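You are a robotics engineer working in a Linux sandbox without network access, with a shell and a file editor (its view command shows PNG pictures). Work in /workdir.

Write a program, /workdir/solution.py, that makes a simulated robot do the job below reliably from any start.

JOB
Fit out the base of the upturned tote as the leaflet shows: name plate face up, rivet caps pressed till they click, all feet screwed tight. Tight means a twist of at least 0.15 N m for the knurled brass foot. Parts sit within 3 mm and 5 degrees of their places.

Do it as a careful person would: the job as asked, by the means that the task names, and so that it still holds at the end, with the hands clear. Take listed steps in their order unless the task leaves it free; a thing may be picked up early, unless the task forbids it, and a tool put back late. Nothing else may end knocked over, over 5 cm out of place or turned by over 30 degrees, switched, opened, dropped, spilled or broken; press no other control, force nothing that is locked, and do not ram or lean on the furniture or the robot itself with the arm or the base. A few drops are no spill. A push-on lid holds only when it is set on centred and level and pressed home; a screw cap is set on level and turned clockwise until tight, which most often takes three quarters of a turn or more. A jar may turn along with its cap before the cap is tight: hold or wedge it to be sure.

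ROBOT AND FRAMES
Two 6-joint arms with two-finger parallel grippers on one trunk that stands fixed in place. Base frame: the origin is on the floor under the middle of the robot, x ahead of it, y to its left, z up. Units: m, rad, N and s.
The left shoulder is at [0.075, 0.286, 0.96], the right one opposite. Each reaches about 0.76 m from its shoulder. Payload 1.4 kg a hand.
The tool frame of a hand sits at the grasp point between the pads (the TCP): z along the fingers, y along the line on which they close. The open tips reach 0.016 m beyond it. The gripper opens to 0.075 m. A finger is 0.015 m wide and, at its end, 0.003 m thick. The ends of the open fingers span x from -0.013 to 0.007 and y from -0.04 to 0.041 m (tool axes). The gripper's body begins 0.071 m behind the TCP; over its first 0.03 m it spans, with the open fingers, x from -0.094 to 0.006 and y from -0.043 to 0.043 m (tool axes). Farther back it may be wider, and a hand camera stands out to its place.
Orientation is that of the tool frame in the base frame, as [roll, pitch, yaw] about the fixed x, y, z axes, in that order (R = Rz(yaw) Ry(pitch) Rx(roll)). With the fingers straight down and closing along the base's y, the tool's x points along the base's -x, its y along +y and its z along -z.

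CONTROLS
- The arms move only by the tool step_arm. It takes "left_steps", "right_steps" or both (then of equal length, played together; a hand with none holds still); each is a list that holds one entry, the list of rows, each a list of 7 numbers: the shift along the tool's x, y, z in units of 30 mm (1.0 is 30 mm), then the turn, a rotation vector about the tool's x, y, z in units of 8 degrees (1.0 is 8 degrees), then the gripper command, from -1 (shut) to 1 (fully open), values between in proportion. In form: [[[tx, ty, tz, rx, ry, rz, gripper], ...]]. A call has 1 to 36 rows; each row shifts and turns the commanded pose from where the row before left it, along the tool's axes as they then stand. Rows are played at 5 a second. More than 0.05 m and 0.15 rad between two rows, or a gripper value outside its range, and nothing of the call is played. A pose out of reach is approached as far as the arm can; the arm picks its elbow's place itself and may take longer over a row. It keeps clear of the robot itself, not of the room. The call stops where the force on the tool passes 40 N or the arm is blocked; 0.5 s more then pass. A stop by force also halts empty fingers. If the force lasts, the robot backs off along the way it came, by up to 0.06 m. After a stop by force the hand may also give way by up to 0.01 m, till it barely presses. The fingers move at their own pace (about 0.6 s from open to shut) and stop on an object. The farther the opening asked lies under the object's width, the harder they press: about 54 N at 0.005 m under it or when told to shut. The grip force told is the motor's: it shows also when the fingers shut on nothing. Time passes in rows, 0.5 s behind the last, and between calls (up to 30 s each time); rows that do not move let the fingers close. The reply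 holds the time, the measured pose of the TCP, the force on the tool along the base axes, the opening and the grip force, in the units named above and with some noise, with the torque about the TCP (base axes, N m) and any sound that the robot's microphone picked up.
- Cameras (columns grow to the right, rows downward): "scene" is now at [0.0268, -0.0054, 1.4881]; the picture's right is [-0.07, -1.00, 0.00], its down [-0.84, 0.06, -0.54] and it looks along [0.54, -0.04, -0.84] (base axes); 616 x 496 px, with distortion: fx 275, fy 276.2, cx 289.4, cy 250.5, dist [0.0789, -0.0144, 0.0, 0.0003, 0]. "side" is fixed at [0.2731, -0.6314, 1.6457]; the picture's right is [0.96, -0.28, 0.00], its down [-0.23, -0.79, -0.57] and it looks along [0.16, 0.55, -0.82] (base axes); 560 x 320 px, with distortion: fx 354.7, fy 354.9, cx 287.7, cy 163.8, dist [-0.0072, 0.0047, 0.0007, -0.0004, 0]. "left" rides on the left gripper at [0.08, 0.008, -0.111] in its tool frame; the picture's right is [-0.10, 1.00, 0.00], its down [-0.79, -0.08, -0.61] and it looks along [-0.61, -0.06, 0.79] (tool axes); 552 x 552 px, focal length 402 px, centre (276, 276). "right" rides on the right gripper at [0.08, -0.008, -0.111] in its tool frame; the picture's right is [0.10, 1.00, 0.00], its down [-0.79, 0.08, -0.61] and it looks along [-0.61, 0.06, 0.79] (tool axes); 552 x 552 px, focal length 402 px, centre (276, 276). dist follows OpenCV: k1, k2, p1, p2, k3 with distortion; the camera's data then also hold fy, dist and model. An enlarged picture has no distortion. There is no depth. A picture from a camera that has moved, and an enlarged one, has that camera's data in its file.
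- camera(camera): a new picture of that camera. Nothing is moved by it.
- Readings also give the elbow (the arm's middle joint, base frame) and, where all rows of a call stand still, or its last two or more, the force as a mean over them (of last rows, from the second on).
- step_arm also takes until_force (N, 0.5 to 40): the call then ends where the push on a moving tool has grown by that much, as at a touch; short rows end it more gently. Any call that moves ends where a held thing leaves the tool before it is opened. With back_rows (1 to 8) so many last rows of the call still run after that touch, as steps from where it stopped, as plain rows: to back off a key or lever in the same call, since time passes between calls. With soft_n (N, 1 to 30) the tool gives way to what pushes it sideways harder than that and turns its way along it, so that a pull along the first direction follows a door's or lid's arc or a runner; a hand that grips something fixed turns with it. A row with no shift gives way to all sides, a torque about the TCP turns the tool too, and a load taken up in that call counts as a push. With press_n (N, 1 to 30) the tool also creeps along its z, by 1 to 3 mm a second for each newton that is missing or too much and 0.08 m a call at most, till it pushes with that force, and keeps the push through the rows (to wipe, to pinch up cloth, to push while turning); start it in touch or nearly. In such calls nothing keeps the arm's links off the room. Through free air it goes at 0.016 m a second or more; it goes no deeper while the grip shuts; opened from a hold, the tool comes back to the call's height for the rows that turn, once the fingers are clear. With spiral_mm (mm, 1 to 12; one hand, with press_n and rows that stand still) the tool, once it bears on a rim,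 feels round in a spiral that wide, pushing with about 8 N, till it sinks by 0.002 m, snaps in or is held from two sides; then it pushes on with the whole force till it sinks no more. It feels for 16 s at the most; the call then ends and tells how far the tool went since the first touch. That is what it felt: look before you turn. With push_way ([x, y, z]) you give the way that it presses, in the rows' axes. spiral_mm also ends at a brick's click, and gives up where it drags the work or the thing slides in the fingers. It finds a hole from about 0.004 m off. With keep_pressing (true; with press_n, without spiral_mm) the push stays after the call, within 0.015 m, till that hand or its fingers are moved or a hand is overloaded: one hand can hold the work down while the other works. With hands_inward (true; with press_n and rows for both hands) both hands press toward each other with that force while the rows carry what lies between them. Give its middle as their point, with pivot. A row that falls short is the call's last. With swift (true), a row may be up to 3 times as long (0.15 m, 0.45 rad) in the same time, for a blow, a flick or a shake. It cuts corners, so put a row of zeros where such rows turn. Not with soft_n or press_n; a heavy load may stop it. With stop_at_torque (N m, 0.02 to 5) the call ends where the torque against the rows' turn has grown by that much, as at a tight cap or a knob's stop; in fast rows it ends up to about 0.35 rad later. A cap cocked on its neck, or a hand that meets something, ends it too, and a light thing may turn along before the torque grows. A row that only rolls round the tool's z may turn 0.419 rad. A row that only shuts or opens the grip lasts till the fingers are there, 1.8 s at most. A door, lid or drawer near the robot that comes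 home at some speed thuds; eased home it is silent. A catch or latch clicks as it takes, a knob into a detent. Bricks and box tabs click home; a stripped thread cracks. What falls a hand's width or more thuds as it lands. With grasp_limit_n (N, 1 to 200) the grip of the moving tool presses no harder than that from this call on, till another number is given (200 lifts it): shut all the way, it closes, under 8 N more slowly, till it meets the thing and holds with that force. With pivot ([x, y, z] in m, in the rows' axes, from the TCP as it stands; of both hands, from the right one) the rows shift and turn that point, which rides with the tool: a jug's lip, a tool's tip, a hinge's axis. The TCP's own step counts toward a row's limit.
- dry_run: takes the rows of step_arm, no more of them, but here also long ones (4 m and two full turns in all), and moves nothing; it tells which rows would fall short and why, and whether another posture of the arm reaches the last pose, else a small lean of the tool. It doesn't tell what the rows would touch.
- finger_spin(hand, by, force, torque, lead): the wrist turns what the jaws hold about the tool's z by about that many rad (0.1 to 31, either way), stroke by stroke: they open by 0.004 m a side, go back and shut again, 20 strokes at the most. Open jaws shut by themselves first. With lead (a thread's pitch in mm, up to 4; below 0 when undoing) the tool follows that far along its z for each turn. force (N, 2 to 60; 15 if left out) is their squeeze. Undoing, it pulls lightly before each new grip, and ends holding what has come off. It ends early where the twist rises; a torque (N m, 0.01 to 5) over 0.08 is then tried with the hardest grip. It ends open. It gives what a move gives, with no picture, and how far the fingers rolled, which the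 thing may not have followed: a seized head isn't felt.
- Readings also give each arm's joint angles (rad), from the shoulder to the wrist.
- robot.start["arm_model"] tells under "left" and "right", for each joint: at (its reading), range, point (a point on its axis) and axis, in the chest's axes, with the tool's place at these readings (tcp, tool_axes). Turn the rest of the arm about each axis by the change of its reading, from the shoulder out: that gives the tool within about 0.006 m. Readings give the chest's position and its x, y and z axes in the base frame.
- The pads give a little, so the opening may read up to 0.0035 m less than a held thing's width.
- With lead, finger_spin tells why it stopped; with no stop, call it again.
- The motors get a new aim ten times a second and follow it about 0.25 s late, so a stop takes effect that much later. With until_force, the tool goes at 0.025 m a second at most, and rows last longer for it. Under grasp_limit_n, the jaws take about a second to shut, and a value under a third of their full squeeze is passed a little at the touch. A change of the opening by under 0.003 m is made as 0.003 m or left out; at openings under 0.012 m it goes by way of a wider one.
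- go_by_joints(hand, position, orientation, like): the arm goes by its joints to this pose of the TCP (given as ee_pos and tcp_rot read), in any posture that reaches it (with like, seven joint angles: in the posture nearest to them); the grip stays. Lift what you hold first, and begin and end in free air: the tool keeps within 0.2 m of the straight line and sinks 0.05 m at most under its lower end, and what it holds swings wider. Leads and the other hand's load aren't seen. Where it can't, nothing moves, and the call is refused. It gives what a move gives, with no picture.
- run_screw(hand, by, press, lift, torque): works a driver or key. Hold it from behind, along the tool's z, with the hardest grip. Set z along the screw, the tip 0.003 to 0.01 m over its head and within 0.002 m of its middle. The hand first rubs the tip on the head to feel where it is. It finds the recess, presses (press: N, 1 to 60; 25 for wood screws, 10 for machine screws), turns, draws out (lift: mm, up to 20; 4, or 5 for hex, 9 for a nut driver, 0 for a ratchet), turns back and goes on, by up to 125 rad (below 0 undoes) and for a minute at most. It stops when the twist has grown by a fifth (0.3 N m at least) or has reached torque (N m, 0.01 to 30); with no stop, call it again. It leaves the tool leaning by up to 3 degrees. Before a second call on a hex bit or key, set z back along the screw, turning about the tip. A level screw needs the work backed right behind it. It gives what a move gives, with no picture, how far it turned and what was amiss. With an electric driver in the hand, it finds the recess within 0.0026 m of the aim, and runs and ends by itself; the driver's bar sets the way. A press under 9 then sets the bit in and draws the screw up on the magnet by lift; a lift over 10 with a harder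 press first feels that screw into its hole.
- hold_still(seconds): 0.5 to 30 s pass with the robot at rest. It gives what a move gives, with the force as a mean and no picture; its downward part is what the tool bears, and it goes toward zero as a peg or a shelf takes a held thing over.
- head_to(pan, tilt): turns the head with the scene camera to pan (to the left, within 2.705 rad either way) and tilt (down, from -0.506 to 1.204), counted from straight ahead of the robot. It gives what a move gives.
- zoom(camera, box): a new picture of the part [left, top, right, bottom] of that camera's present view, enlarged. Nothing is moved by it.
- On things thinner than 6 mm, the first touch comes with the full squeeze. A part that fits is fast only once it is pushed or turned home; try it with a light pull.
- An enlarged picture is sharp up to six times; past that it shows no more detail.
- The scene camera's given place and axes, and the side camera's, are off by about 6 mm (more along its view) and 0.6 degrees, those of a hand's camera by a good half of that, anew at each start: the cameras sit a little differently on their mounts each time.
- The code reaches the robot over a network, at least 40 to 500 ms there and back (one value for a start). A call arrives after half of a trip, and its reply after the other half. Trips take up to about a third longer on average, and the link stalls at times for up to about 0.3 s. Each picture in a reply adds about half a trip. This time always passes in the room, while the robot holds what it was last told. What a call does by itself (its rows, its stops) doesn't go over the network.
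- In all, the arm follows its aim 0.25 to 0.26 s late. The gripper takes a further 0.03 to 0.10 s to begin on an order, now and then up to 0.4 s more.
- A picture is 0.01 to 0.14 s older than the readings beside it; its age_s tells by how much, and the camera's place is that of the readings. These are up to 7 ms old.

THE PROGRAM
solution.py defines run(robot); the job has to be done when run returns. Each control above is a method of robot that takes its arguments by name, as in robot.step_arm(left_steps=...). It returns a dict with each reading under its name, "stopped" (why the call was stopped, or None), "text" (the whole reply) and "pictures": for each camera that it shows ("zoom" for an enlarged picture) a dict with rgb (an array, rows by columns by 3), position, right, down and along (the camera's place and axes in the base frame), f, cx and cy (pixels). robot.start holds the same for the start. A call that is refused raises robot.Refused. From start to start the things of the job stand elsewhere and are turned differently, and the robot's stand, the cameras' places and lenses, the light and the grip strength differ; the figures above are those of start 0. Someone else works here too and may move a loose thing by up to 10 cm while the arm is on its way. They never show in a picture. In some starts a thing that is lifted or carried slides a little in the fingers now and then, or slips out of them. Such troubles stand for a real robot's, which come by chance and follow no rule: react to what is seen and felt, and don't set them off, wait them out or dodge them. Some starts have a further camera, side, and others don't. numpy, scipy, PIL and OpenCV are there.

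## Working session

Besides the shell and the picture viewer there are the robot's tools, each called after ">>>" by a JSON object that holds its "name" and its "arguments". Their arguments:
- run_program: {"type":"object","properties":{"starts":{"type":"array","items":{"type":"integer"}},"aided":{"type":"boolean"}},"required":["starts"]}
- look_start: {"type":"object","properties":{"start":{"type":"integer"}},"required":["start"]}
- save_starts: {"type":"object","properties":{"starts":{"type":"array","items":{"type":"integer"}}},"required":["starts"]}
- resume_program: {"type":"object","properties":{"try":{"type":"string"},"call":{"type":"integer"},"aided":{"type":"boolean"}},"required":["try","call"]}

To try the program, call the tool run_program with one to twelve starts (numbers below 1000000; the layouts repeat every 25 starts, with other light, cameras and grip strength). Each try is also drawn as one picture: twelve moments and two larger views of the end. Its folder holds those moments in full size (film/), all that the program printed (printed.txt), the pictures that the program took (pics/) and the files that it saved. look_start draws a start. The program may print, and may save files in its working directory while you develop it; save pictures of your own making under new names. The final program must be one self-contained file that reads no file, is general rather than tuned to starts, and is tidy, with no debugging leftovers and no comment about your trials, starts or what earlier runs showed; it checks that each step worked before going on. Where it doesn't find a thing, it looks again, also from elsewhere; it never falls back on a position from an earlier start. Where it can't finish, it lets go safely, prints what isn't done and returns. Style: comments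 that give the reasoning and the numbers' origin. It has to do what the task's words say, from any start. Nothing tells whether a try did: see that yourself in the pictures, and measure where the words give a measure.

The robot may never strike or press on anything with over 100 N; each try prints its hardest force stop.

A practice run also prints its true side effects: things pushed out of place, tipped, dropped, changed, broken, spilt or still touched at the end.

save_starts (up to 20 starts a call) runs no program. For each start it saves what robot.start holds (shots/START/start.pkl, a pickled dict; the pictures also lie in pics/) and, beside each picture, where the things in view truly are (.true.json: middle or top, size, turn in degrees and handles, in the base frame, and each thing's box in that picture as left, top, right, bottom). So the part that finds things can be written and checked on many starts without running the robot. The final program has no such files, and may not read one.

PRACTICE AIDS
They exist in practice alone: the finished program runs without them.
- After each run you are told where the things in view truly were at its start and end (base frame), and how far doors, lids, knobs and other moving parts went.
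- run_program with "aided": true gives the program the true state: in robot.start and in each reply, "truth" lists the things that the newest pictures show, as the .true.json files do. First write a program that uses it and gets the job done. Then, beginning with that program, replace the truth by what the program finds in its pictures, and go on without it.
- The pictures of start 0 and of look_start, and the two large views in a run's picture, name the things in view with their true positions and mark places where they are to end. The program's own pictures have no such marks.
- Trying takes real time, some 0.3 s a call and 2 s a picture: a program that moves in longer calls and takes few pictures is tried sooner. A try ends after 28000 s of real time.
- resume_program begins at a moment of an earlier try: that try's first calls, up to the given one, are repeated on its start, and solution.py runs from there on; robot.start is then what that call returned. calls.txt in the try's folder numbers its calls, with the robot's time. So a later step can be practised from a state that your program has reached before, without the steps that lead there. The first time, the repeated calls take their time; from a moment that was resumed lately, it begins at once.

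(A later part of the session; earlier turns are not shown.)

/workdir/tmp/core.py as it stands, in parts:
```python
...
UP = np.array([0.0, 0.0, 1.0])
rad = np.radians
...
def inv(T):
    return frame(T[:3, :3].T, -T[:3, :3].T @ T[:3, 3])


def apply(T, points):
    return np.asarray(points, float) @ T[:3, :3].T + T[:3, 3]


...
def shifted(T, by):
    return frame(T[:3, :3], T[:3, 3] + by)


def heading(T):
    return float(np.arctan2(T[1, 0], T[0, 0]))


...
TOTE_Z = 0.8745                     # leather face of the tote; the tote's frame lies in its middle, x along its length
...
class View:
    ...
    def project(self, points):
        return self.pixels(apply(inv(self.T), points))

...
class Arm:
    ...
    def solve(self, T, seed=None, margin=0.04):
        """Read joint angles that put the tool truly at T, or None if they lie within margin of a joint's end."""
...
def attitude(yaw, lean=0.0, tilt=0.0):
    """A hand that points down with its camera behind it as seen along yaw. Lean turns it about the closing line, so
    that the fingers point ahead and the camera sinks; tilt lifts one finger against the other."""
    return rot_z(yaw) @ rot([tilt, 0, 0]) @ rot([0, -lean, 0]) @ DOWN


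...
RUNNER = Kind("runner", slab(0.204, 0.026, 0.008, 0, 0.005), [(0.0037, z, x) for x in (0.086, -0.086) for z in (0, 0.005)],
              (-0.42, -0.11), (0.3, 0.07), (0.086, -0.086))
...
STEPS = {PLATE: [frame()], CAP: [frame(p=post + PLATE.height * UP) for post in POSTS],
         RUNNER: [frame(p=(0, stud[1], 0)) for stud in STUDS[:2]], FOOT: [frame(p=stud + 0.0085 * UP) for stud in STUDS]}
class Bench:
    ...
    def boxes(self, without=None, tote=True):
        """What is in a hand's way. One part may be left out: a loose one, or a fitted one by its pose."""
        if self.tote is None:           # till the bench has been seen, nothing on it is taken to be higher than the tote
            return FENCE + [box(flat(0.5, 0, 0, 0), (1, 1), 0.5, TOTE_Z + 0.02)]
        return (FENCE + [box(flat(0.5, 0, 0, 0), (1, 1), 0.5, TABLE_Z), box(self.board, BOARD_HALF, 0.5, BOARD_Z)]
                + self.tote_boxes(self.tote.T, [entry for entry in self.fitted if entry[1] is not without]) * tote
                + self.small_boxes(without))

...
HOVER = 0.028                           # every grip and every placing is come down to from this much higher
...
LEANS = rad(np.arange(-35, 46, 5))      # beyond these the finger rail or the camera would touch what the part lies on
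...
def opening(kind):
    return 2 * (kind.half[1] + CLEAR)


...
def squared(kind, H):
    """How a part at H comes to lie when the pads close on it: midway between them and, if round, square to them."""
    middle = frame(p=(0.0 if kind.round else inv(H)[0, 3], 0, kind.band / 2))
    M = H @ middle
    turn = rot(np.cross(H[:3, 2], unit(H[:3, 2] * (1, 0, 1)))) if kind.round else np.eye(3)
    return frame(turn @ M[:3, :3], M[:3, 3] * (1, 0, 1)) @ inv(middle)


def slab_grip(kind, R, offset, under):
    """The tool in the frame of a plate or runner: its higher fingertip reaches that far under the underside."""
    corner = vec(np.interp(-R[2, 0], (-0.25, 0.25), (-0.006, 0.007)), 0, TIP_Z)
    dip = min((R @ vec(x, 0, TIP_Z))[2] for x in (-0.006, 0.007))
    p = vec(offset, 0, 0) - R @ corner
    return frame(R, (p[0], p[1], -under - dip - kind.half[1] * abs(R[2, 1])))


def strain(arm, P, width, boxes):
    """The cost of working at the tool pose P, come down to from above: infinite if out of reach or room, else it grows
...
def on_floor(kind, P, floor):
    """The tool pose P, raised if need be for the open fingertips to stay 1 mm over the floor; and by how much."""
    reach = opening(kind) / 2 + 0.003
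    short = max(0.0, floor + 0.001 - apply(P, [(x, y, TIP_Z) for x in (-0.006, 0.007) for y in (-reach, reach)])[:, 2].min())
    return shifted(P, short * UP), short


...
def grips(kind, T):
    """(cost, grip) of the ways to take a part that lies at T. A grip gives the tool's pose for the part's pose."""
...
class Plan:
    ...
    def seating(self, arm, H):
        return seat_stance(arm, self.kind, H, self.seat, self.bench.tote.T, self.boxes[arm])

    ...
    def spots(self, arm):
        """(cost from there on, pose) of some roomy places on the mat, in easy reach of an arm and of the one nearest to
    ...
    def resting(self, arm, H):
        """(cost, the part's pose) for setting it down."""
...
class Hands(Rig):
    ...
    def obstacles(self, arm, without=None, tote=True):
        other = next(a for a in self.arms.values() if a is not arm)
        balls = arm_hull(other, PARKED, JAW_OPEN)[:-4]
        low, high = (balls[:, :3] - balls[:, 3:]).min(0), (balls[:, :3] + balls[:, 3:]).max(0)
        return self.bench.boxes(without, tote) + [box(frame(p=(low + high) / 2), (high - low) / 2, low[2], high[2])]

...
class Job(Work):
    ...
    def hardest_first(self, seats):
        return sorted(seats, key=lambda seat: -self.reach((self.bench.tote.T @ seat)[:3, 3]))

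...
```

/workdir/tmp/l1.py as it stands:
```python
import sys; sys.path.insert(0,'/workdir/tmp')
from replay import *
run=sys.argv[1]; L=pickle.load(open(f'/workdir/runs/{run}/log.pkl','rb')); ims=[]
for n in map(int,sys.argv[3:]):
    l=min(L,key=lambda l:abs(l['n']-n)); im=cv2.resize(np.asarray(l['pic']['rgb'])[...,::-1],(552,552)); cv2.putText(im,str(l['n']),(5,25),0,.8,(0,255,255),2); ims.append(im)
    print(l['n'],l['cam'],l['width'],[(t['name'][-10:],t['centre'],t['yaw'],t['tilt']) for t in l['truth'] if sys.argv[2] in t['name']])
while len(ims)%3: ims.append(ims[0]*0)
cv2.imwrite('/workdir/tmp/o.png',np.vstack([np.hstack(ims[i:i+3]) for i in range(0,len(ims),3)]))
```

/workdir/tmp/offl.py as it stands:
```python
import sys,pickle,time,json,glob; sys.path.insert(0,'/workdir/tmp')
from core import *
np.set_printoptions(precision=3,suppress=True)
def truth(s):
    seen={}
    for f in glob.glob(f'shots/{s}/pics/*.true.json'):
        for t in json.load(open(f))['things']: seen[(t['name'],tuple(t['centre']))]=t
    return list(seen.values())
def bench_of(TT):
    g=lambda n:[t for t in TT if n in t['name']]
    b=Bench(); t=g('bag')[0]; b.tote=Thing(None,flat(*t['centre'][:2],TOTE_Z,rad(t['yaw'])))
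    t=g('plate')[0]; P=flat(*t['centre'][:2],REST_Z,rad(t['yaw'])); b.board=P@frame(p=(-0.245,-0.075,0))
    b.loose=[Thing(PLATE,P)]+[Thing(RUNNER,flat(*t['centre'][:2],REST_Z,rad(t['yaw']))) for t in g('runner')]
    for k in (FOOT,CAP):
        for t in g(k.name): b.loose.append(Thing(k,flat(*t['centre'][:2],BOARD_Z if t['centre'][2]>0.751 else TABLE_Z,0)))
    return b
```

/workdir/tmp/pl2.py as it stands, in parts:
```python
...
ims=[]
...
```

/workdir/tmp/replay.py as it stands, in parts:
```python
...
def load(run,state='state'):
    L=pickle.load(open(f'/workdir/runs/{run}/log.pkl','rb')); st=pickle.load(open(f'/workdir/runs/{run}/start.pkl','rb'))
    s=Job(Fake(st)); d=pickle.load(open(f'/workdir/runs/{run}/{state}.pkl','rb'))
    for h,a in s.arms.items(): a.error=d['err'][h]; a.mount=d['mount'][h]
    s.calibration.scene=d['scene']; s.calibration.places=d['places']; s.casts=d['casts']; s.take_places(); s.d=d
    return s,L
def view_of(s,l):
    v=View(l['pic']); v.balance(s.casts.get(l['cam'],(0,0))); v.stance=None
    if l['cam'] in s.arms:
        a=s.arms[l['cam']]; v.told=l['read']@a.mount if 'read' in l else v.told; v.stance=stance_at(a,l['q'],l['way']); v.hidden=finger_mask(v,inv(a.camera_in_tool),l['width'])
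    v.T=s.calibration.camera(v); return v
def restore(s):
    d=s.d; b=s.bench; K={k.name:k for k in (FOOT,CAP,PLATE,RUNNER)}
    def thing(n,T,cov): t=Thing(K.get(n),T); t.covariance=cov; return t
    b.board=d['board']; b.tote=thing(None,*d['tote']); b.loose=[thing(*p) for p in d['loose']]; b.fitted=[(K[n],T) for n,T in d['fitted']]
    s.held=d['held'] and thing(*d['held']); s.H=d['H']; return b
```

>>> {"name": "run_program", "arguments": {"starts": [3,8], "aided": true}}

```text
start 3: the program ran to its end; ended at 1462 s after 547 calls; force stops 0; side effects: none; picture: runs/048_start3/film.png
truly, at the start (base frame, m): upturned tote bag middle [0.495, -0.02, 0.818], turned -90.0 degrees; leather runner middle [0.487, 0.255, 0.759], turned -90.0 degrees; leather runner middle [0.553, 0.255, 0.759], turned -90.0 degrees; brass name plate middle [0.55, -0.245, 0.758], turned -90.0 degrees; rivet cap middle [0.356, -0.127, 0.754], turned 13.0 degrees; rivet cap middle [0.533, -0.307, 0.754], turned -165.0 degrees; knurled brass foot middle [0.369, 0.101, 0.757], turned 141.0 degrees; knurled brass foot middle [0.641, 0.024, 0.748], turned 110.0 degrees; knurled brass foot middle [0.457, -0.32, 0.757], turned 70.0 degrees; knurled brass foot middle [0.611, -0.103, 0.757], turned 162.0 degrees; tote job board middle [0.475, 0.0, 0.748], turned -90.0 degrees
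truly, at the end (base frame, m): upturned tote bag middle [0.465, -0.048, 0.818], turned -105.0 degrees; leather runner middle [0.487, 0.255, 0.759], turned -90.0 degrees; leather runner middle [0.553, 0.255, 0.759], turned -90.0 degrees; brass name plate middle [0.466, -0.047, 0.875], turned -105.0 degrees; rivet cap middle [0.457, -0.077, 0.883], turned 46.0 degrees; rivet cap middle [0.473, -0.018, 0.883], turned 89.0 degrees; knurled brass foot middle [0.369, 0.101, 0.757], turned 141.0 degrees; knurled brass foot middle [0.383, 0.182, 0.757], turned 83.0 degrees; knurled brass foot middle [0.457, -0.32, 0.757], turned 70.0 degrees; knurled brass foot middle [0.611, -0.103, 0.757], turned 162.0 degrees
5, 6.5, 6.1] [0.0, 0.0, 0.0, 0.35, 0.0]
523 room [0.0, 0.0] 0
523 aside foot [379.0, 84.8, 749.0] 0.0 0.0 False
523 aside foot [453.1, -335.8, 749.0] 0.0 0.0 False
523 aside foot [613.6, -122.9, 749.0] 0.35 0.35 False
523 aside foot [394.9, 172.2, 749.0] 0.0 0.0 False
Fitting a runner: no runner is within reach.
527 places [0.7, 5.9, 3.9, 6.9, 5.4, 3.8, 6.6, 5.5, 6.5, 6.1] [0.0, 0.0, 0.0, 0.35, 0.0]
527 room [0.0, 0.0] 0
527 aside foot [379.0, 84.8, 749.0] 0.0 0.0 False
527 aside foot [453.1, -335.8, 749.0] 0.0 0.0 False
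527 aside foot [613.6, -122.9, 749.0] 0.35 0.35 False
527 aside foot [394.9, 172.2, 749.0] 0.0 0.0 False
Fitting a runner: no runner is within reach.
531 places [0.7, 5.9, 3.9, 6.9, 5.4, 3.8, 6.6, 5.5, 6.5, 6.1] [0.0, 0.0, 0.0, 0.35, 0.0]
531 room [0.0, 0.0] 0
531 aside foot [379.0, 84.8, 749.0] 0.0 0.0 False
531 aside foot [453.1, -335.8, 749.0] 0.0 0.0 False
531 aside foot [613.6, -122.9, 749.0] 0.35 0.35 False
531 aside foot [394.9, 172.2, 749.0] 0.0 0.0 False
Fitting a runner: no runner is within reach.
535 places [0.7, 5.9, 3.9, 6.9, 5.4, 3.8, 6.6, 5.5, 6.5, 6.1] [0.0, 0.0, 0.0, 0.35, 0.0]
535 room [0.0, 0.0] 0
535 aside foot [379.0, 84.8, 749.0] 0.0 0.0 False
535 aside foot [453.1, -335.8, 749.0] 0.0 0.0 False
535 aside foot [613.6, -122.9, 749.0] 0.35 0.35 False
535 aside foot [394.9, 172.2, 749.0] 0.0 0.0 False
Fitting a runner: no runner is within reach.
539 places [0.7, 5.9, 3.9, 6.9, 5.4, 3.8, 6.6, 5.5, 6.5, 6.1] [0.0, 0.0, 0.0, 0.35, 0.0]
539 room [0.0, 0.0] 0
539 aside foot [379.0, 84.8, 749.0] 0.0 0.0 False
539 aside foot [453.1, -335.8, 749.0] 0.0 0.0 False
539 aside foot [613.6, -122.9, 749.0] 0.35 0.35 False
539 aside foot [394.9, 172.2, 749.0] 0.0 0.0 False
Fitting a runner: no runner is within reach.
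543 places [0.7, 5.9, 3.9, 6.9, 5.4, 3.8, 6.6, 5.5, 6.5, 6.1] [0.0, 0.0, 0.0, 0.35, 0.0]
543 room [0.0, 0.0] 0
543 aside foot [379.0, 84.8, 749.0] 0.0 0.0 False
543 aside foot [453.1, -335.8, 749.0] 0.0 0.0 False
543 aside foot [613.6, -122.9, 749.0] 0.35 0.35 False
543 aside foot [394.9, 172.2, 749.0] 0.0 0.0 False
Fitting a runner: no runner is within reach.
547 places [0.7, 5.9, 3.9, 6.9, 5.4, 3.8, 6.6, 5.5, 6.5, 6.1] [0.0, 0.0, 0.0, 0.35, 0.0]
547 room [0.0, 0.0] 0
547 aside foot [379.0, 84.8, 749.0] 0.0 0.0 False
547 aside foot [453.1, -335.8, 749.0] 0.0 0.0 False
547 aside foot [613.6, -122.9, 749.0] 0.35 0.35 False
547 aside foot [394.9, 172.2, 749.0] 0.0 0.0 False
Fitting a runner: no runner is within reach.
GAVE UP

start 8: the program ran to its end; ended at 919 s after 444 calls; force stops 0; side effects: none; picture: runs/048_start8/film.png
truly, at the start (base frame, m): upturned tote bag middle [0.556, -0.138, 0.818], turned -32.0 degrees; leather runner middle [0.495, 0.144, 0.759], turned -90.0 degrees; leather runner middle [0.561, 0.143, 0.759], turned -90.0 degrees; brass name plate middle [0.557, -0.357, 0.758], turned -90.0 degrees; rivet cap middle [0.361, -0.446, 0.754], turned -35.0 degrees; rivet cap middle [0.483, -0.42, 0.754], turned -152.0 degrees; knurled brass foot middle [0.383, 0.217, 0.757], turned -112.0 degrees; knurled brass foot middle [0.361, 0.099, 0.757], turned 2.0 degrees; knurled brass foot middle [0.615, -0.399, 0.757], turned 111.0 degrees; knurled brass foot middle [0.38, -0.396, 0.757], turned 153.0 degrees; tote job board middle [0.482, -0.111, 0.748], turned -90.0 degrees
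truly, at the end (base frame, m): upturned tote bag middle [0.519, -0.141, 0.818], turned -48.0 degrees; leather runner middle [0.495, 0.144, 0.759], turned -90.0 degrees; leather runner middle [0.561, 0.144, 0.759], turned -90.0 degrees; brass name plate middle [0.519, -0.141, 0.875], turned 133.0 degrees; rivet cap middle [0.361, -0.446, 0.754], turned -35.0 degrees; rivet cap middle [0.54, -0.164, 0.883], turned 95.0 degrees; knurled brass foot middle [0.382, 0.217, 0.757], turned -112.0 degrees; knurled brass foot middle [0.361, 0.099, 0.757], turned 2.0 degrees; knurled brass foot middle [0.615, -0.399, 0.757], turned 111.0 degrees; knurled brass foot middle [0.38, -0.396, 0.757], turned 153.0 degrees
 True None
398 seated cap True [31.3, -0.3, 2.4] 0.9
398 DONE ('cap', [31.1, 0.2, 8.5], 143.0, 0, 'bag', [0.519, -0.141, 0.818], -48.0, 0) t 843.3 cpu 66
kept cap0 at call 398
Fitting a cap: no cap is within reach.
404 places [0.7, 18.8, 7.7, 10.1, 5.6, 3.9, 7.1, 6.1, 4.3, 7.6, 9.7, 7.0, 12.9] [0.0, 0.19]
404 room [0.0, 0.0] 0
404 aside foot [617.9, -410.7, 749.0] 0.19 0.19 False
Fitting a cap: no cap is within reach.
408 places [0.7, 18.8, 7.7, 10.1, 5.6, 3.9, 7.1, 6.1, 4.3, 7.6, 9.7, 7.0, 12.9] [0.0, 0.19]
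408 room [0.0, 0.0] 0
408 aside foot [617.9, -410.7, 749.0] 0.19 0.19 False
Fitting a cap: no cap is within reach.
412 places [0.7, 18.8, 7.7, 10.1, 5.6, 3.9, 7.1, 6.1, 4.3, 7.6, 9.7, 7.0, 12.9] [0.0, 0.19]
412 room [0.0, 0.0] 0
412 aside foot [617.9, -410.7, 749.0] 0.19 0.19 False
Fitting a cap: no cap is within reach.
416 places [0.7, 18.8, 7.7, 10.1, 5.6, 3.9, 7.1, 6.1, 4.3, 7.6, 9.7, 7.0, 12.9] [0.0, 0.19]
416 room [0.0, 0.0] 0
416 aside foot [617.9, -410.7, 749.0] 0.19 0.19 False
Fitting a cap: no cap is within reach.
420 places [0.7, 18.8, 7.7, 10.1, 5.6, 3.9, 7.1, 6.1, 4.3, 7.6, 9.7, 7.0, 12.9] [0.0, 0.19]
420 room [0.0, 0.0] 0
420 aside foot [617.9, -410.7, 749.0] 0.19 0.19 False
Fitting a cap: no cap is within reach.
424 places [0.7, 18.8, 7.7, 10.1, 5.6, 3.9, 7.1, 6.1, 4.3, 7.6, 9.7, 7.0, 12.9] [0.0, 0.19]
424 room [0.0, 0.0] 0
424 aside foot [617.9, -410.7, 749.0] 0.19 0.19 False
Fitting a cap: no cap is within reach.
428 places [0.7, 18.8, 7.7, 10.1, 5.6, 3.9, 7.1, 6.1, 4.3, 7.6, 9.7, 7.0, 12.9] [0.0, 0.19]
428 room [0.0, 0.0] 0
428 aside foot [617.9, -410.7, 749.0] 0.19 0.19 False
Fitting a cap: no cap is within reach.
432 places [0.7, 18.8, 7.7, 10.1, 5.6, 3.9, 7.1, 6.1, 4.3, 7.6, 9.7, 7.0, 12.9] [0.0, 0.19]
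432 room [0.0, 0.0] 0
432 aside foot [617.9, -410.7, 749.0] 0.19 0.19 False
Fitting a cap: no cap is within reach.
436 places [0.7, 18.8, 7.7, 10.1, 5.6, 3.9, 7.1, 6.1, 4.3, 7.6, 9.7, 7.0, 12.9] [0.0, 0.19]
436 room [0.0, 0.0] 0
436 aside foot [617.9, -410.7, 749.0] 0.19 0.19 False
Fitting a cap: no cap is within reach.
440 places [0.7, 18.8, 7.7, 10.1, 5.6, 3.9, 7.1, 6.1, 4.3, 7.6, 9.7, 7.0, 12.9] [0.0, 0.19]
440 room [0.0, 0.0] 0
440 aside foot [617.9, -410.7, 749.0] 0.19 0.19 False
Fitting a cap: no cap is within reach.
444 places [0.7, 18.8, 7.7, 10.1, 5.6, 3.9, 7.1, 6.1, 4.3, 7.6, 9.7, 7.0, 12.9] [0.0, 0.19]
444 room [0.0, 0.0] 0
444 aside foot [617.9, -410.7, 749.0] 0.19 0.19 False
Fitting a cap: no cap is within reach.
GAVE UP
```

```bash
cd /workdir && for r in 3 8; do grep -v -E "^[0-9]+ (turn|seated|aim|dab|swing|first|search)" runs/048_start$r/printed.txt | cut -c1-170 | awk '/no (runner|cap) is within/{n++} n<2' ; echo; done; cat tmp/sim1.py
```

```text
left misfit 5.2
right misfit 5.9
59 off [ 0.007  -0.0146  0.    ] -0.03051315560755241
kept state at call 59
67 inspect plate right 1.02 [546.8, -264.5, 757.0] 0
72 inspect runner left 1.13 [567.8, 241.4, 757.0] 0
75 inspect runner left 1.13 [502.8, 241.7, 757.0] 0
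80 inspect cap right 1.45 [528.0, -324.5, 749.0] 0
84 inspect cap right 1.19 [359.0, -136.6, 749.0] 0
89 inspect foot left 1.14 [379.0, 84.8, 749.0] 0
93 inspect foot right 1.19 [453.1, -335.8, 749.0] 0
105 inspect foot left 1.23 [648.9, 3.4, 740.0] 0
114 inspect foot right 1.2 [613.6, -122.9, 749.0] 0
kept found at call 114
114 places [40.0, 25.9, 25.5, 44.7, 26.2, 25.4, 44.4, 43.2, 43.8] [0.0, 0.4, 0.0, 10.0, 0.35]
114 places [40.0, 12.8, 12.8, 12.0, 11.8, 9.7, 11.0, 7.8, 8.4, 7.1, 10.6] [0.0, 0.4, 0.0, 1.3, 0.35]
114 room [-68.6, -68.6] 0
114 aside cap [359.0, -136.6, 749.0] 0.0 inf True
119 spot cap 1.2 [-1.4, 0.3, 0.0] 0
137 spot cap 1.16 [0.4, -1.3, -3.1] 0
137 aside foot [379.0, 84.8, 749.0] 0.0 0.0 False
137 aside foot [648.9, 3.4, 740.0] inf 1.3 False
137 aside foot [613.6, -122.9, 749.0] inf 0.35 False
137 walk [[-68.6, -68.6, 0.0], [-68.6, -68.6, 0.0]]
180 walk [[-4.9, -4.1, 0.0], [-29.9, -2.2, 0.0]]
207 walk [[-3.4, 0.1, 0.0], [-4.0, 0.2, 0.0]]
207 aside cap [528.0, -324.5, 749.0] 0.0 0.0 False
207 aside foot [379.0, 84.8, 749.0] 0.0 0.0 False
207 aside foot [453.1, -335.8, 749.0] 0.0 0.0 False
207 aside foot [648.9, 3.4, 740.0] 1.3 1.3 True
212 spot foot 1.09 [2.2, -3.9, 0.0] 0
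233 spot foot 1.25 [-0.7, 2.2, 1.9] 0
233 aside foot [613.6, -122.9, 749.0] 0.35 0.35 False
233 aside cap [384.0, -343.1, 749.0] 0.0 0.0 False
233 places [100.7, 5.1, 4.7, 6.1, 4.6, 4.6, 5.9, 4.7, 5.3] [0.0, 0.0, 0.0, 0.0, 0.35, 0.0, 0.0]
233 room [38.7, 42.6] -15
233 aside cap [528.0, -324.5, 749.0] 0.0 0.0 False
233 aside foot [379.0, 84.8, 749.0] 0.0 0.0 False
233 aside foot [453.1, -335.8, 749.0] 0.0 0.0 False
233 aside foot [613.6, -122.9, 749.0] 0.35 0.35 False
233 aside cap [384.0, -343.1, 749.0] 0.0 0.0 False
233 aside foot [394.9, 172.2, 749.0] 0.0 0.0 False
233 walk [[4.2, 48.2, 0.0], [73.2, 36.9, 0.0]]
273 walk [[-22.6, 10.4, 0.0], [8.9, 3.0, 0.0]]
302 walk [[5.2, 0.1, 0.0], [9.8, -1.2, 0.0]]
328 walk [[5.6, 0.8, 0.0], [4.5, 1.1, 0.0]]
328 aside cap [528.0, -324.5, 749.0] 0.0 0.0 False
328 aside foot [379.0, 84.8, 749.0] 0.0 0.0 False
328 aside foot [453.1, -335.8, 749.0] 0.0 0.0 False
328 aside foot [613.6, -122.9, 749.0] 0.35 0.35 False
328 aside foot [394.9, 172.2, 749.0] 0.0 0.0 False
328 choose plate [546.8, -264.5, 757.0] right 0.59 30
333 spot plate 1.21 [1.5, -0.7, 0.0] 0
347 going on 0.42 True 30
371 DONE ('plate', [-1.0, -0.3, 0.5], 0.0, 0, 'bag', [0.465, -0.048, 0.818], -105.0, 0) t 893.5 cpu 250
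kept plate0 at call 371
371 choose cap [528.0, -324.5, 749.0] right 0.19 -15
375 spot cap 1.55 [1.1, 0.4, 0.0] 0
383 going on 0.14 True -14
436 HEARD : snap
436 press 12 11.6 [4.1, -0.5, 3.2] True None
440 DONE ('cap', [-31.0, -0.0, 8.5], 194.0, 0, 'bag', [0.465, -0.048, 0.818], -105.0, 0) t 996.6 cpu 257
kept cap0 at call 440
440 choose cap [384.0, -343.1, 749.0] right 0.0 0
444 spot cap 1.25 [0.2, 0.5, 0.0] 0
455 going on 0.4 True 0
496 press 12 11.9 [0.0, 0.5, 2.2] False None
497 HEARD : snap
497 press 19 18.7 [-0.9, 0.2, 4.8] True None
501 DONE ('cap', [30.1, -0.2, 8.5], 151.0, 0, 'bag', [0.465, -0.048, 0.818], -105.0, 0) t 1087.2 cpu 259
kept cap1 at call 501
Fitting a runner: no runner is within reach.
507 places [0.7, 5.9, 3.9, 6.9, 5.4, 3.8, 6.6, 5.5, 6.5, 6.1] [0.0, 0.0, 0.0, 0.35, 0.0]
507 room [0.0, 0.0] 0
507 aside foot [379.0, 84.8, 749.0] 0.0 0.0 False
507 aside foot [453.1, -335.8, 749.0] 0.0 0.0 False
507 aside foot [613.6, -122.9, 749.0] 0.35 0.35 False
507 aside foot [394.9, 172.2, 749.0] 0.0 0.0 False

left misfit 4.6
right misfit 5.5
79 off [ 0.0109 -0.0066  0.    ] -0.006874859335564591
kept state at call 79
87 inspect runner left 1.16 [573.3, 139.3, 757.0] 0
91 inspect plate right 1.15 [558.8, -364.2, 757.0] 0
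95 inspect runner left 1.18 [507.9, 138.5, 757.0] 0
98 inspect foot left 1.23 [395.1, 213.1, 749.0] 0
102 inspect foot right 1.25 [385.1, -402.2, 749.0] 0
106 inspect foot left 1.17 [371.7, 93.4, 749.0] 0
110 inspect cap right -0.46 [504.5, -425.9, 749.0] 0
113 inspect foot right 1.25 [617.9, -410.7, 749.0] 0
127 inspect cap right 0.25 [726.4, -156.0, 740.0] 0
130 inspect cap right 0.32 [662.7, -227.3, 884.8] 128
141 inspect cap right 0.14 [691.0, -155.3, 884.7] 126
144 inspect cap right 0.27 [691.1, -153.8, 881.7] 91
147 inspect cap right -0.42 [268.0, -491.8, 747.0] 90
159 inspect cap right 0.48 [354.3, -384.0, 759.2] 127
163 inspect cap right 0.36 [347.5, -404.4, 759.2] 127
169 inspect cap right 0.98 [486.2, -428.0, 749.0] 0
177 inspect cap right 0.41 [349.4, -383.5, 759.2] 127
180 inspect cap right 0.39 [352.2, -392.9, 759.2] 126
191 inspect cap right -0.8 [405.1, -609.2, 747.1] 91
197 inspect cap left -0.12 [627.5, -100.8, 759.1] 125
204 inspect cap right 0.52 [680.5, -211.3, 881.5] 89
207 inspect cap right 0.38 [669.1, -217.3, 884.7] 127
210 inspect cap right -0.31 [353.3, -602.3, 747.0] 90
215 inspect cap left 0.05 [553.9, 82.4, 756.0] 89
219 inspect cap left 0.63 [593.6, 197.6, 759.3] 129
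223 inspect cap left 0.22 [597.4, 201.4, 759.0] 123
kept found at call 223
223 places [7.5, 18.0, 6.9, 9.3, 4.8, 4.6, 6.3, 5.2, 6.8, 8.9, 7.8, 12.0] [0.0, 0.19]
223 room [-37.0, 0.0] -15
223 aside foot [617.9, -410.7, 749.0] 0.19 0.19 False
223 walk [[-59.6, -27.0, 0.0], [-14.4, 27.0, 0.0]]
271 walk [[-0.9, 14.0, 0.0], [1.7, 16.5, 0.0]]
303 walk [[2.4, 4.3, 0.0], [-0.2, 1.9, 0.0]]
303 aside foot [617.9, -410.7, 749.0] 0.19 0.19 False
303 aside cap [486.2, -428.0, 749.0] 0.0 0.0 False
303 choose plate [558.8, -364.2, 757.0] right 1.98 25
307 spot plate 1.2 [3.4, -4.2, 0.0] 0
320 going on 1.45 True 24
353 DONE ('plate', [0.0, 0.0, 0.5], 181.0, 0, 'bag', [0.519, -0.141, 0.818], -48.0, 0) t 779.3 cpu 61
kept plate0 at call 353
353 choose cap [486.2, -428.0, 749.0] right 0.24 -20
357 spot cap 1.73 [2.9, -1.3, 0.0] 0
365 going on 0.15 True -24
391 press 12 11.5 [-4.2, 3.5, 4.2] False None
392 press 19 19.6 [-5.3, 4.4, 5.2] False None
393 press 26 24.9 [-7.2, 6.3, 7.9] False None
394 HEARD : snap
394 press 33 31.5 [-10.1, 7.2, 12.8] True None
398 DONE ('cap', [31.1, 0.2, 8.5], 143.0, 0, 'bag', [0.519, -0.141, 0.818], -48.0, 0) t 843.3 cpu 66
kept cap0 at call 398
Fitting a cap: no cap is within reach.
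404 places [0.7, 18.8, 7.7, 10.1, 5.6, 3.9, 7.1, 6.1, 4.3, 7.6, 9.7, 7.0, 12.9] [0.0, 0.19]
404 room [0.0, 0.0] 0
404 aside foot [617.9, -410.7, 749.0] 0.19 0.19 False

import sys; sys.path.insert(0,'tmp')
from offl import *
import core
class Fake:
    def __init__(s,start): s.start=start
class Sim(Job):
    def note(s,*w):
        if w[0] in ('room','aside','places'): print('  ',*w)
    def pick(s,arm,part,grip):
        s.working=arm; s.H=squared(part.kind,inv(grip(part.T))@part.T); s.held=part; s.bench.loose.remove(part)
    def put_down(s,arm,S):
        part,s.held=s.held,None; part.T=tipped(part.kind,S); s.bench.loose.append(part); print('   put at',part.T[:2,3])
    def walk_tote(s,goal): s.bench.tote.T=goal
def full_truth(n):
    TT=truth(n)
    import os,re
    extra=json.load(open('tmp/extra.json')) if os.path.exists('tmp/extra.json') else {}
    return TT+extra.get(str(n),[])
def make(n):
    s=Sim(Fake(pickle.load(open(f'shots/{n}/start.pkl','rb')))); TT=full_truth(n); b=s.bench=bench_of(TT)
    b.board[2,3]=BOARD_Z
    for p in b.loose:
        if p.kind.round:
            t=min([t for t in TT if p.kind.name in t['name']],key=lambda t:norm(np.array(t['centre'][:2])-p.T[:2,3]))
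            if t['tilt']>170: p.T=p.T@frame(rot([np.pi,0,0]),(0,0,p.kind.height))
            elif t['tilt']>10:
                d=np.sign(t['centre'][0]-b.board[0,3]); p.T=frame(rot([0,d*rad(t['tilt']),0]),t['centre'])@frame(p=(0,0,-p.kind.height/2))
    return s
def tipped(kind,S):
    z=S[:3,2]; t=np.arccos(z[2]); goal=0 if t<rad(45) else np.pi if t>rad(125) else rad(92)
    ax=np.cross(UP,z); R=rot(unit(ax)*(goal-t))@S[:3,:3] if norm(ax)>1e-6 else S[:3,:3]
    T=frame(R,S[:3,3]); return shifted(T,(BOARD_Z-lowest(kind,T))*UP)
def play(s,log=print):
    b=s.bench; worst=0
    for kind,seats in STEPS.items():
        for seat in s.hardest_first(seats):
            out=[]; t0=time.time()
            if not any(p.kind is kind for p in b.loose): log('  ',kind.name,'unknown'); continue
            for leg in range(6):
                try: arm,part,grip=s.choose(kind,seat)
                except Trouble as e: out.append('NO GRIP'); worst=np.inf; break
                P=grip(part.T); H=squared(kind,inv(P)@part.T); c0=strain(arm,P,opening(kind),s.obstacles(arm,part))
                b.loose.remove(part); cost,(to,S)=s.plan(part,seat).going_on(arm,H)
                out.append(f"{arm.hand[0]} {part.T[:2,3].round(2)} tilt {np.degrees(part.tilt):.0f} grip {c0:.1f} lean {np.degrees(lean_in_hand(H)):.0f} {'seat' if to else 'DOWN'} {cost:.1f}")
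                if S is None: worst=np.inf; break
                if to:
                    b.fitted.append((kind,seat))
                    if kind is FOOT:
                        c=min((stroke(a,frame(p=(b.tote.T@seat)[:3,3]),s.obstacles(a,seat)) for a in s.arms.values()),key=lambda w:w[0])
                        out.append('NO STROKE' if np.isinf(c[0]) else f'stroke {c[0]:.1f} lean {np.degrees(c[1]):.0f} by {np.degrees(c[2]-c[3]):.0f}')
                    break
                part.T=tipped(kind,S) if kind.round else S; b.loose.append(part)
            log('  ',kind.name,f'{time.time()-t0:.0f}s',' | '.join(out))
if __name__=='__main__':
    for n in map(int,sys.argv[1:]):
        print('layout',n); s=make(n)
        t0=time.time(); s.make_room(); print('   room time',round(time.time()-t0))
        play(s); sys.stdout.flush()
```

```bash
cd /workdir && cat > tmp/pl1.py <<'E'
import sys; sys.path.insert(0,'/workdir/tmp')
from replay import *
s,L=load('048_start3','cap1'); b=restore(s); s.note=print
print(b.tote.T[:3,3],np.degrees(heading(b.tote.T)))
for seat in s.hardest_first(STEPS[RUNNER]):
  print('seat',(b.tote.T@seat)[:3,3])
  for part in [p for p in b.loose if p.kind is RUNNER]:
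    plan=s.plan(part,seat); print(' part',part.T[:3,3],np.degrees(heading(part.T)))
    for arm in s.arms.values():
        ok=[(own,grip,strain(arm,grip(part.T),opening(RUNNER),plan.boxes[arm])) for own,grip in grips(RUNNER,part.T)]
        ok=[o for o in ok if np.isfinite(o[2])]; print('  ',arm.hand,'grips',len(ok),min([o[0]+o[2] for o in ok],default=None))
        if ok:
            c=[plan.seating(arm,squared(RUNNER,inv(g(part.T))@part.T))[0] for _,g,_ in ok]; print('   seatable',np.isfinite(c).sum())
            print('   spots',[(round(c,2),T[:2,3].round(2).tolist(),round(np.degrees(heading(T)))) for c,T in plan.spots(arm)])
            c=[plan.resting(arm,squared(RUNNER,inv(g(part.T))@part.T))[0] for _,g,_ in ok]; print('   restable',np.isfinite(c).sum())
E
time python3 tmp/pl1.py
```

```text
[ 0.47  -0.061  0.874] -107.01903301347386
seat [ 0.505 -0.072  0.874]
 part [0.568 0.241 0.757] -92.10308085142576
   left grips 419 0.20399707188693864
   seatable 0
   spots []
   restable 0
   right grips 0 None
 part [0.503 0.242 0.757] -91.60496342849211
   left grips 685 0.0
   seatable 0
   spots []
   restable 0
   right grips 0 None
seat [ 0.434 -0.05   0.875]
 part [0.568 0.241 0.757] -92.10308085142576
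   left grips 419 0.20399707188693864
   seatable 172
   spots []
   restable 0
   right grips 0 None
 part [0.503 0.242 0.757] -91.60496342849211
   left grips 685 0.0
   seatable 274
   spots []
   restable 0
   right grips 0 None
real	0m35.639s
user	0m35.320s
sys	0m0.179s
```

```bash
cd /workdir && python3 tmp/l1.py 048_start8 cap 82 110 169 159 219 223 | cut -c1-250
```

```text
82 scene None [('rivet cap', [0.361, -0.446, 0.754], -35.0, 0), ('rivet cap', [0.483, -0.42, 0.754], -152.0, 0)]
110 right 0.075 [('rivet cap', [0.361, -0.446, 0.754], -35.0, 0), ('rivet cap', [0.483, -0.42, 0.754], -152.0, 0)]
169 right 0.075 [('rivet cap', [0.361, -0.446, 0.754], -35.0, 0), ('rivet cap', [0.483, -0.42, 0.754], -152.0, 0)]
159 right 0.075 [('rivet cap', [0.361, -0.446, 0.754], -35.0, 0), ('rivet cap', [0.483, -0.42, 0.754], -152.0, 0)]
219 left 0.075 [('rivet cap', [0.361, -0.446, 0.754], -35.0, 0), ('rivet cap', [0.483, -0.42, 0.754], -152.0, 0)]
223 left 0.075 [('rivet cap', [0.361, -0.446, 0.754], -35.0, 0), ('rivet cap', [0.483, -0.42, 0.754], -152.0, 0)]
```

View /workdir/tmp/o.png

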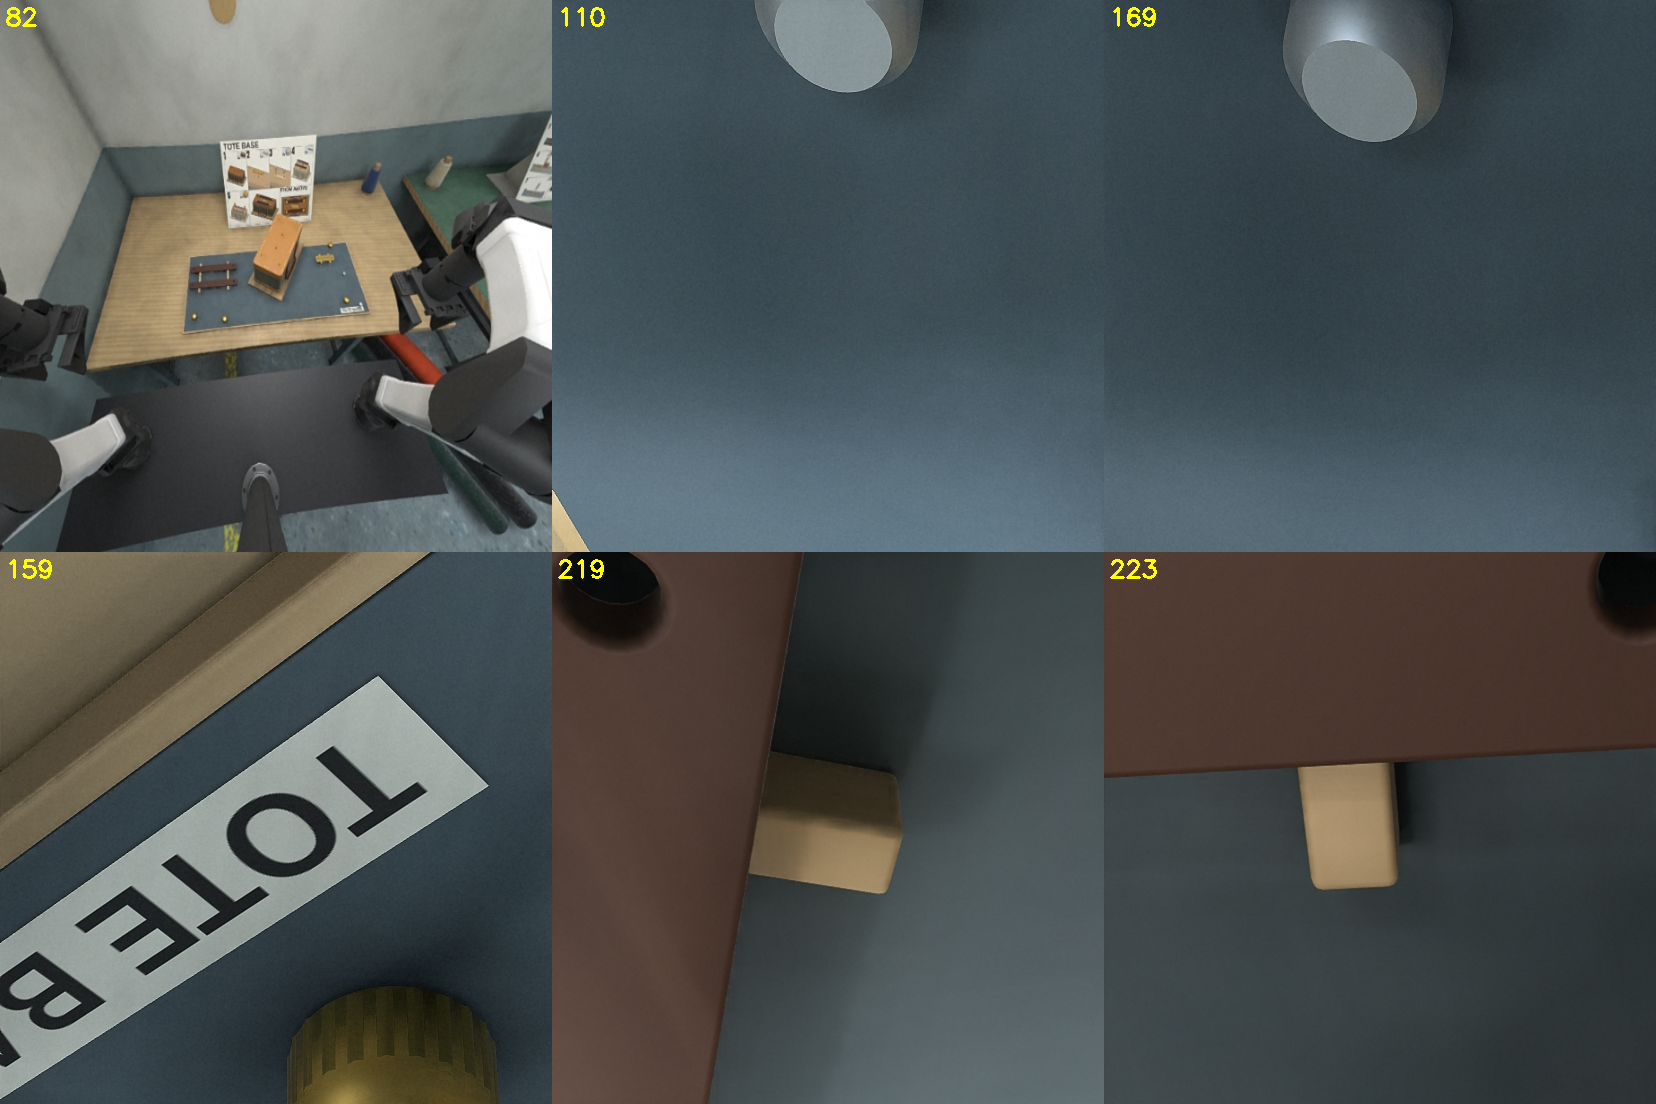

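```bash
cd /workdir && cat > tmp/cf1.py <<'E'
import sys; sys.path.insert(0,'/workdir/tmp')
from replay import *
s,L=load('048_start8','found'); off=s.d['off']; p=apply(off,(0.361,-0.446,0.754)); ims=[]
print('board frame',apply(inv(s.bench.board),p))
for l in L:
    if l['n'] in (110,169): print(l['n'],l['box'])
    if l['n']>224: break
    v=view_of(s,l); uv=v.project(p); X=apply(inv(v.T),p); h=int(0.04*v.f/X[2])
    if X[2]<0 or (uv<0).any() or uv[0]>=v.rgb.shape[1] or uv[1]>=v.rgb.shape[0] or v.hidden[int(uv[1]),int(uv[0])]: continue
    M=np.float32([[h/150,0,uv[0]-h],[0,h/150,uv[1]-h]]); im=cv2.warpAffine(v.rgb[...,::-1],M,(300,300),flags=cv2.INTER_CUBIC|cv2.WARP_INVERSE_MAP)
    cv2.putText(im,f"{l['n']} {l['cam']} {0.014*v.f/X[2]:.0f}px",(5,20),0,.6,(0,255,255),2); ims.append(im)
while len(ims)%5: ims.append(ims[0]*0)
cv2.imwrite('tmp/o.png',np.vstack([np.hstack(ims[i:i+5]) for i in range(0,len(ims),5)]))
E
python3 tmp/cf1.py
```

```text
board frame [ 0.336 -0.117  0.005]
110 [np.float64(129.2688976966732), np.float64(0.0), np.float64(260.5714647642874), np.float64(131.30256706761415)]
169 [np.float64(131.03816306067472), np.float64(0.0), np.float64(263.0132603881242), np.float64(131.97509732744948)]
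```

View /workdir/tmp/o.png

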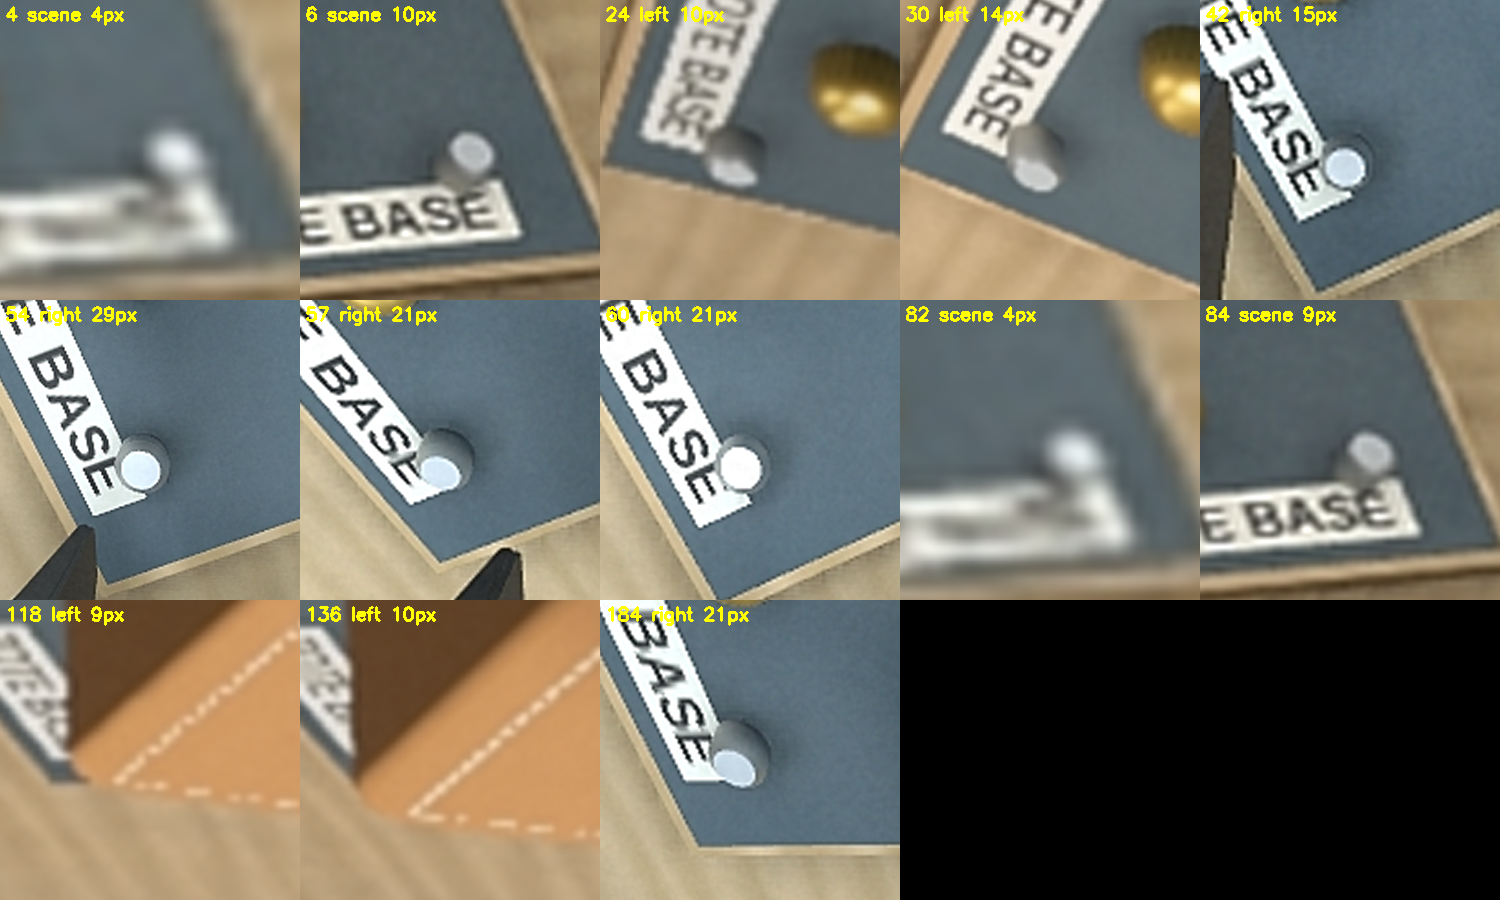

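```bash
cd /workdir && cat > tmp/pl2.py <<'E'
import sys; sys.path.insert(0,'/workdir/tmp')
from replay import *
s,L=load('048_start3','cap1'); b=restore(s); s.note=print; arm=s.arms['left']
seat=s.hardest_first(STEPS[RUNNER])[0]; part=[p for p in b.loose if p.kind is RUNNER][1]; boxes=s.obstacles(arm,part); w=opening(RUNNER)
print(arm.limits)
def why(P):
    q=arm.solve(P,margin=0.06)
    if q is None:
        q=arm.solve(P,margin=-0.2); return 'reach' if q is None else 'lim%d'%np.argmin(np.minimum(q-arm.limits[0],arm.limits[1]-q))
    c=strain(arm,P,w,boxes)
    return '%.1f'%c if np.isfinite(c) else 'over' if arm.solve(shifted(P,HOVER*UP),q) is None else 'hull'
for back in (0,np.pi):
  for off in (0.035,0.065,-0.065):
    for tilt in (0,-10,10):
      row=[]
      for lean in LEANS[1::2]:
        G=slab_grip(RUNNER,attitude(back,lean,rad(tilt)),-off*np.cos(back),0.0025)
        row.append(why(part.T@G)+'/'+why(on_floor(RUNNER,b.tote.T@seat@G,TOTE_Z)[0]))
      print(round(back),off,tilt,*['%-12s'%r for r in row])
E
time python3 tmp/pl2.py
```

```text
[[-2.583 -1.536  0.45  -1.536  0.035 -2.059]
 [ 3.019  2.059  3.054  1.536  3.107  2.059]]
0 0.035 0 0.4/reach    0.0/reach    0.0/reach    0.0/reach    0.0/reach    0.0/reach    0.0/reach    0.0/reach   
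0 0.035 -10 hull/reach   0.4/reach    0.4/reach    0.4/reach    0.4/reach    0.4/reach    0.4/reach    0.5/reach   
0 0.035 10 0.4/reach    0.4/reach    0.4/reach    0.4/reach    0.4/reach    0.4/reach    0.4/over     0.4/0.9     
0 0.065 0 0.4/reach    0.0/reach    0.0/reach    hull/reach   0.4/reach    0.0/reach    0.0/reach    0.0/reach   
0 0.065 -10 hull/reach   hull/reach   hull/reach   hull/reach   hull/reach   hull/reach   hull/reach   over/reach  
0 0.065 10 hull/reach   hull/reach   hull/reach   hull/reach   hull/reach   hull/lim2    hull/over    hull/0.5    
0 -0.065 0 hull/reach   hull/reach   hull/reach   hull/reach   hull/reach   hull/reach   hull/reach   hull/reach  
0 -0.065 -10 reach/reach  reach/reach  over/reach   hull/reach   hull/reach   hull/reach   hull/reach   hull/reach  
0 -0.065 10 hull/reach   hull/reach   hull/reach   hull/reach   hull/reach   hull/reach   hull/reach   hull/reach  
3 0.035 0 0.4/reach    0.0/reach    0.0/reach    0.0/reach    0.0/reach    0.4/reach    hull/reach   lim5/reach  
3 0.035 -10 0.4/1.2      0.4/lim2     0.4/reach    0.4/reach    0.4/reach    hull/reach   hull/reach   lim5/reach  
3 0.035 10 hull/reach   0.4/reach    0.4/reach    0.4/reach    0.4/reach    0.7/reach    lim3/reach   lim3/reach  
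3 0.065 0 hull/reach   hull/reach   hull/reach   hull/reach   hull/reach   hull/reach   hull/reach   lim5/reach  
3 0.065 -10 hull/over    hull/reach   hull/reach   hull/reach   hull/reach   hull/reach   lim5/reach   lim5/reach  
3 0.065 10 hull/reach   hull/reach   hull/reach   hull/reach   hull/reach   over/reach   lim3/reach   reach/reach 
3 -0.065 0 0.0/reach    0.4/reach    hull/reach   hull/reach   0.0/reach    0.0/reach    0.0/reach    0.0/reach   
3 -0.065 -10 hull/0.3     hull/0.5     hull/over    hull/lim2    hull/reach   hull/reach   hull/reach   hull/reach  
3 -0.065 10 hull/reach   hull/reach   hull/reach   hull/reach   hull/reach   hull/reach   hull/reach   hull/reach  
real	0m1.810s
user	0m1.821s
sys	0m0.150s
```

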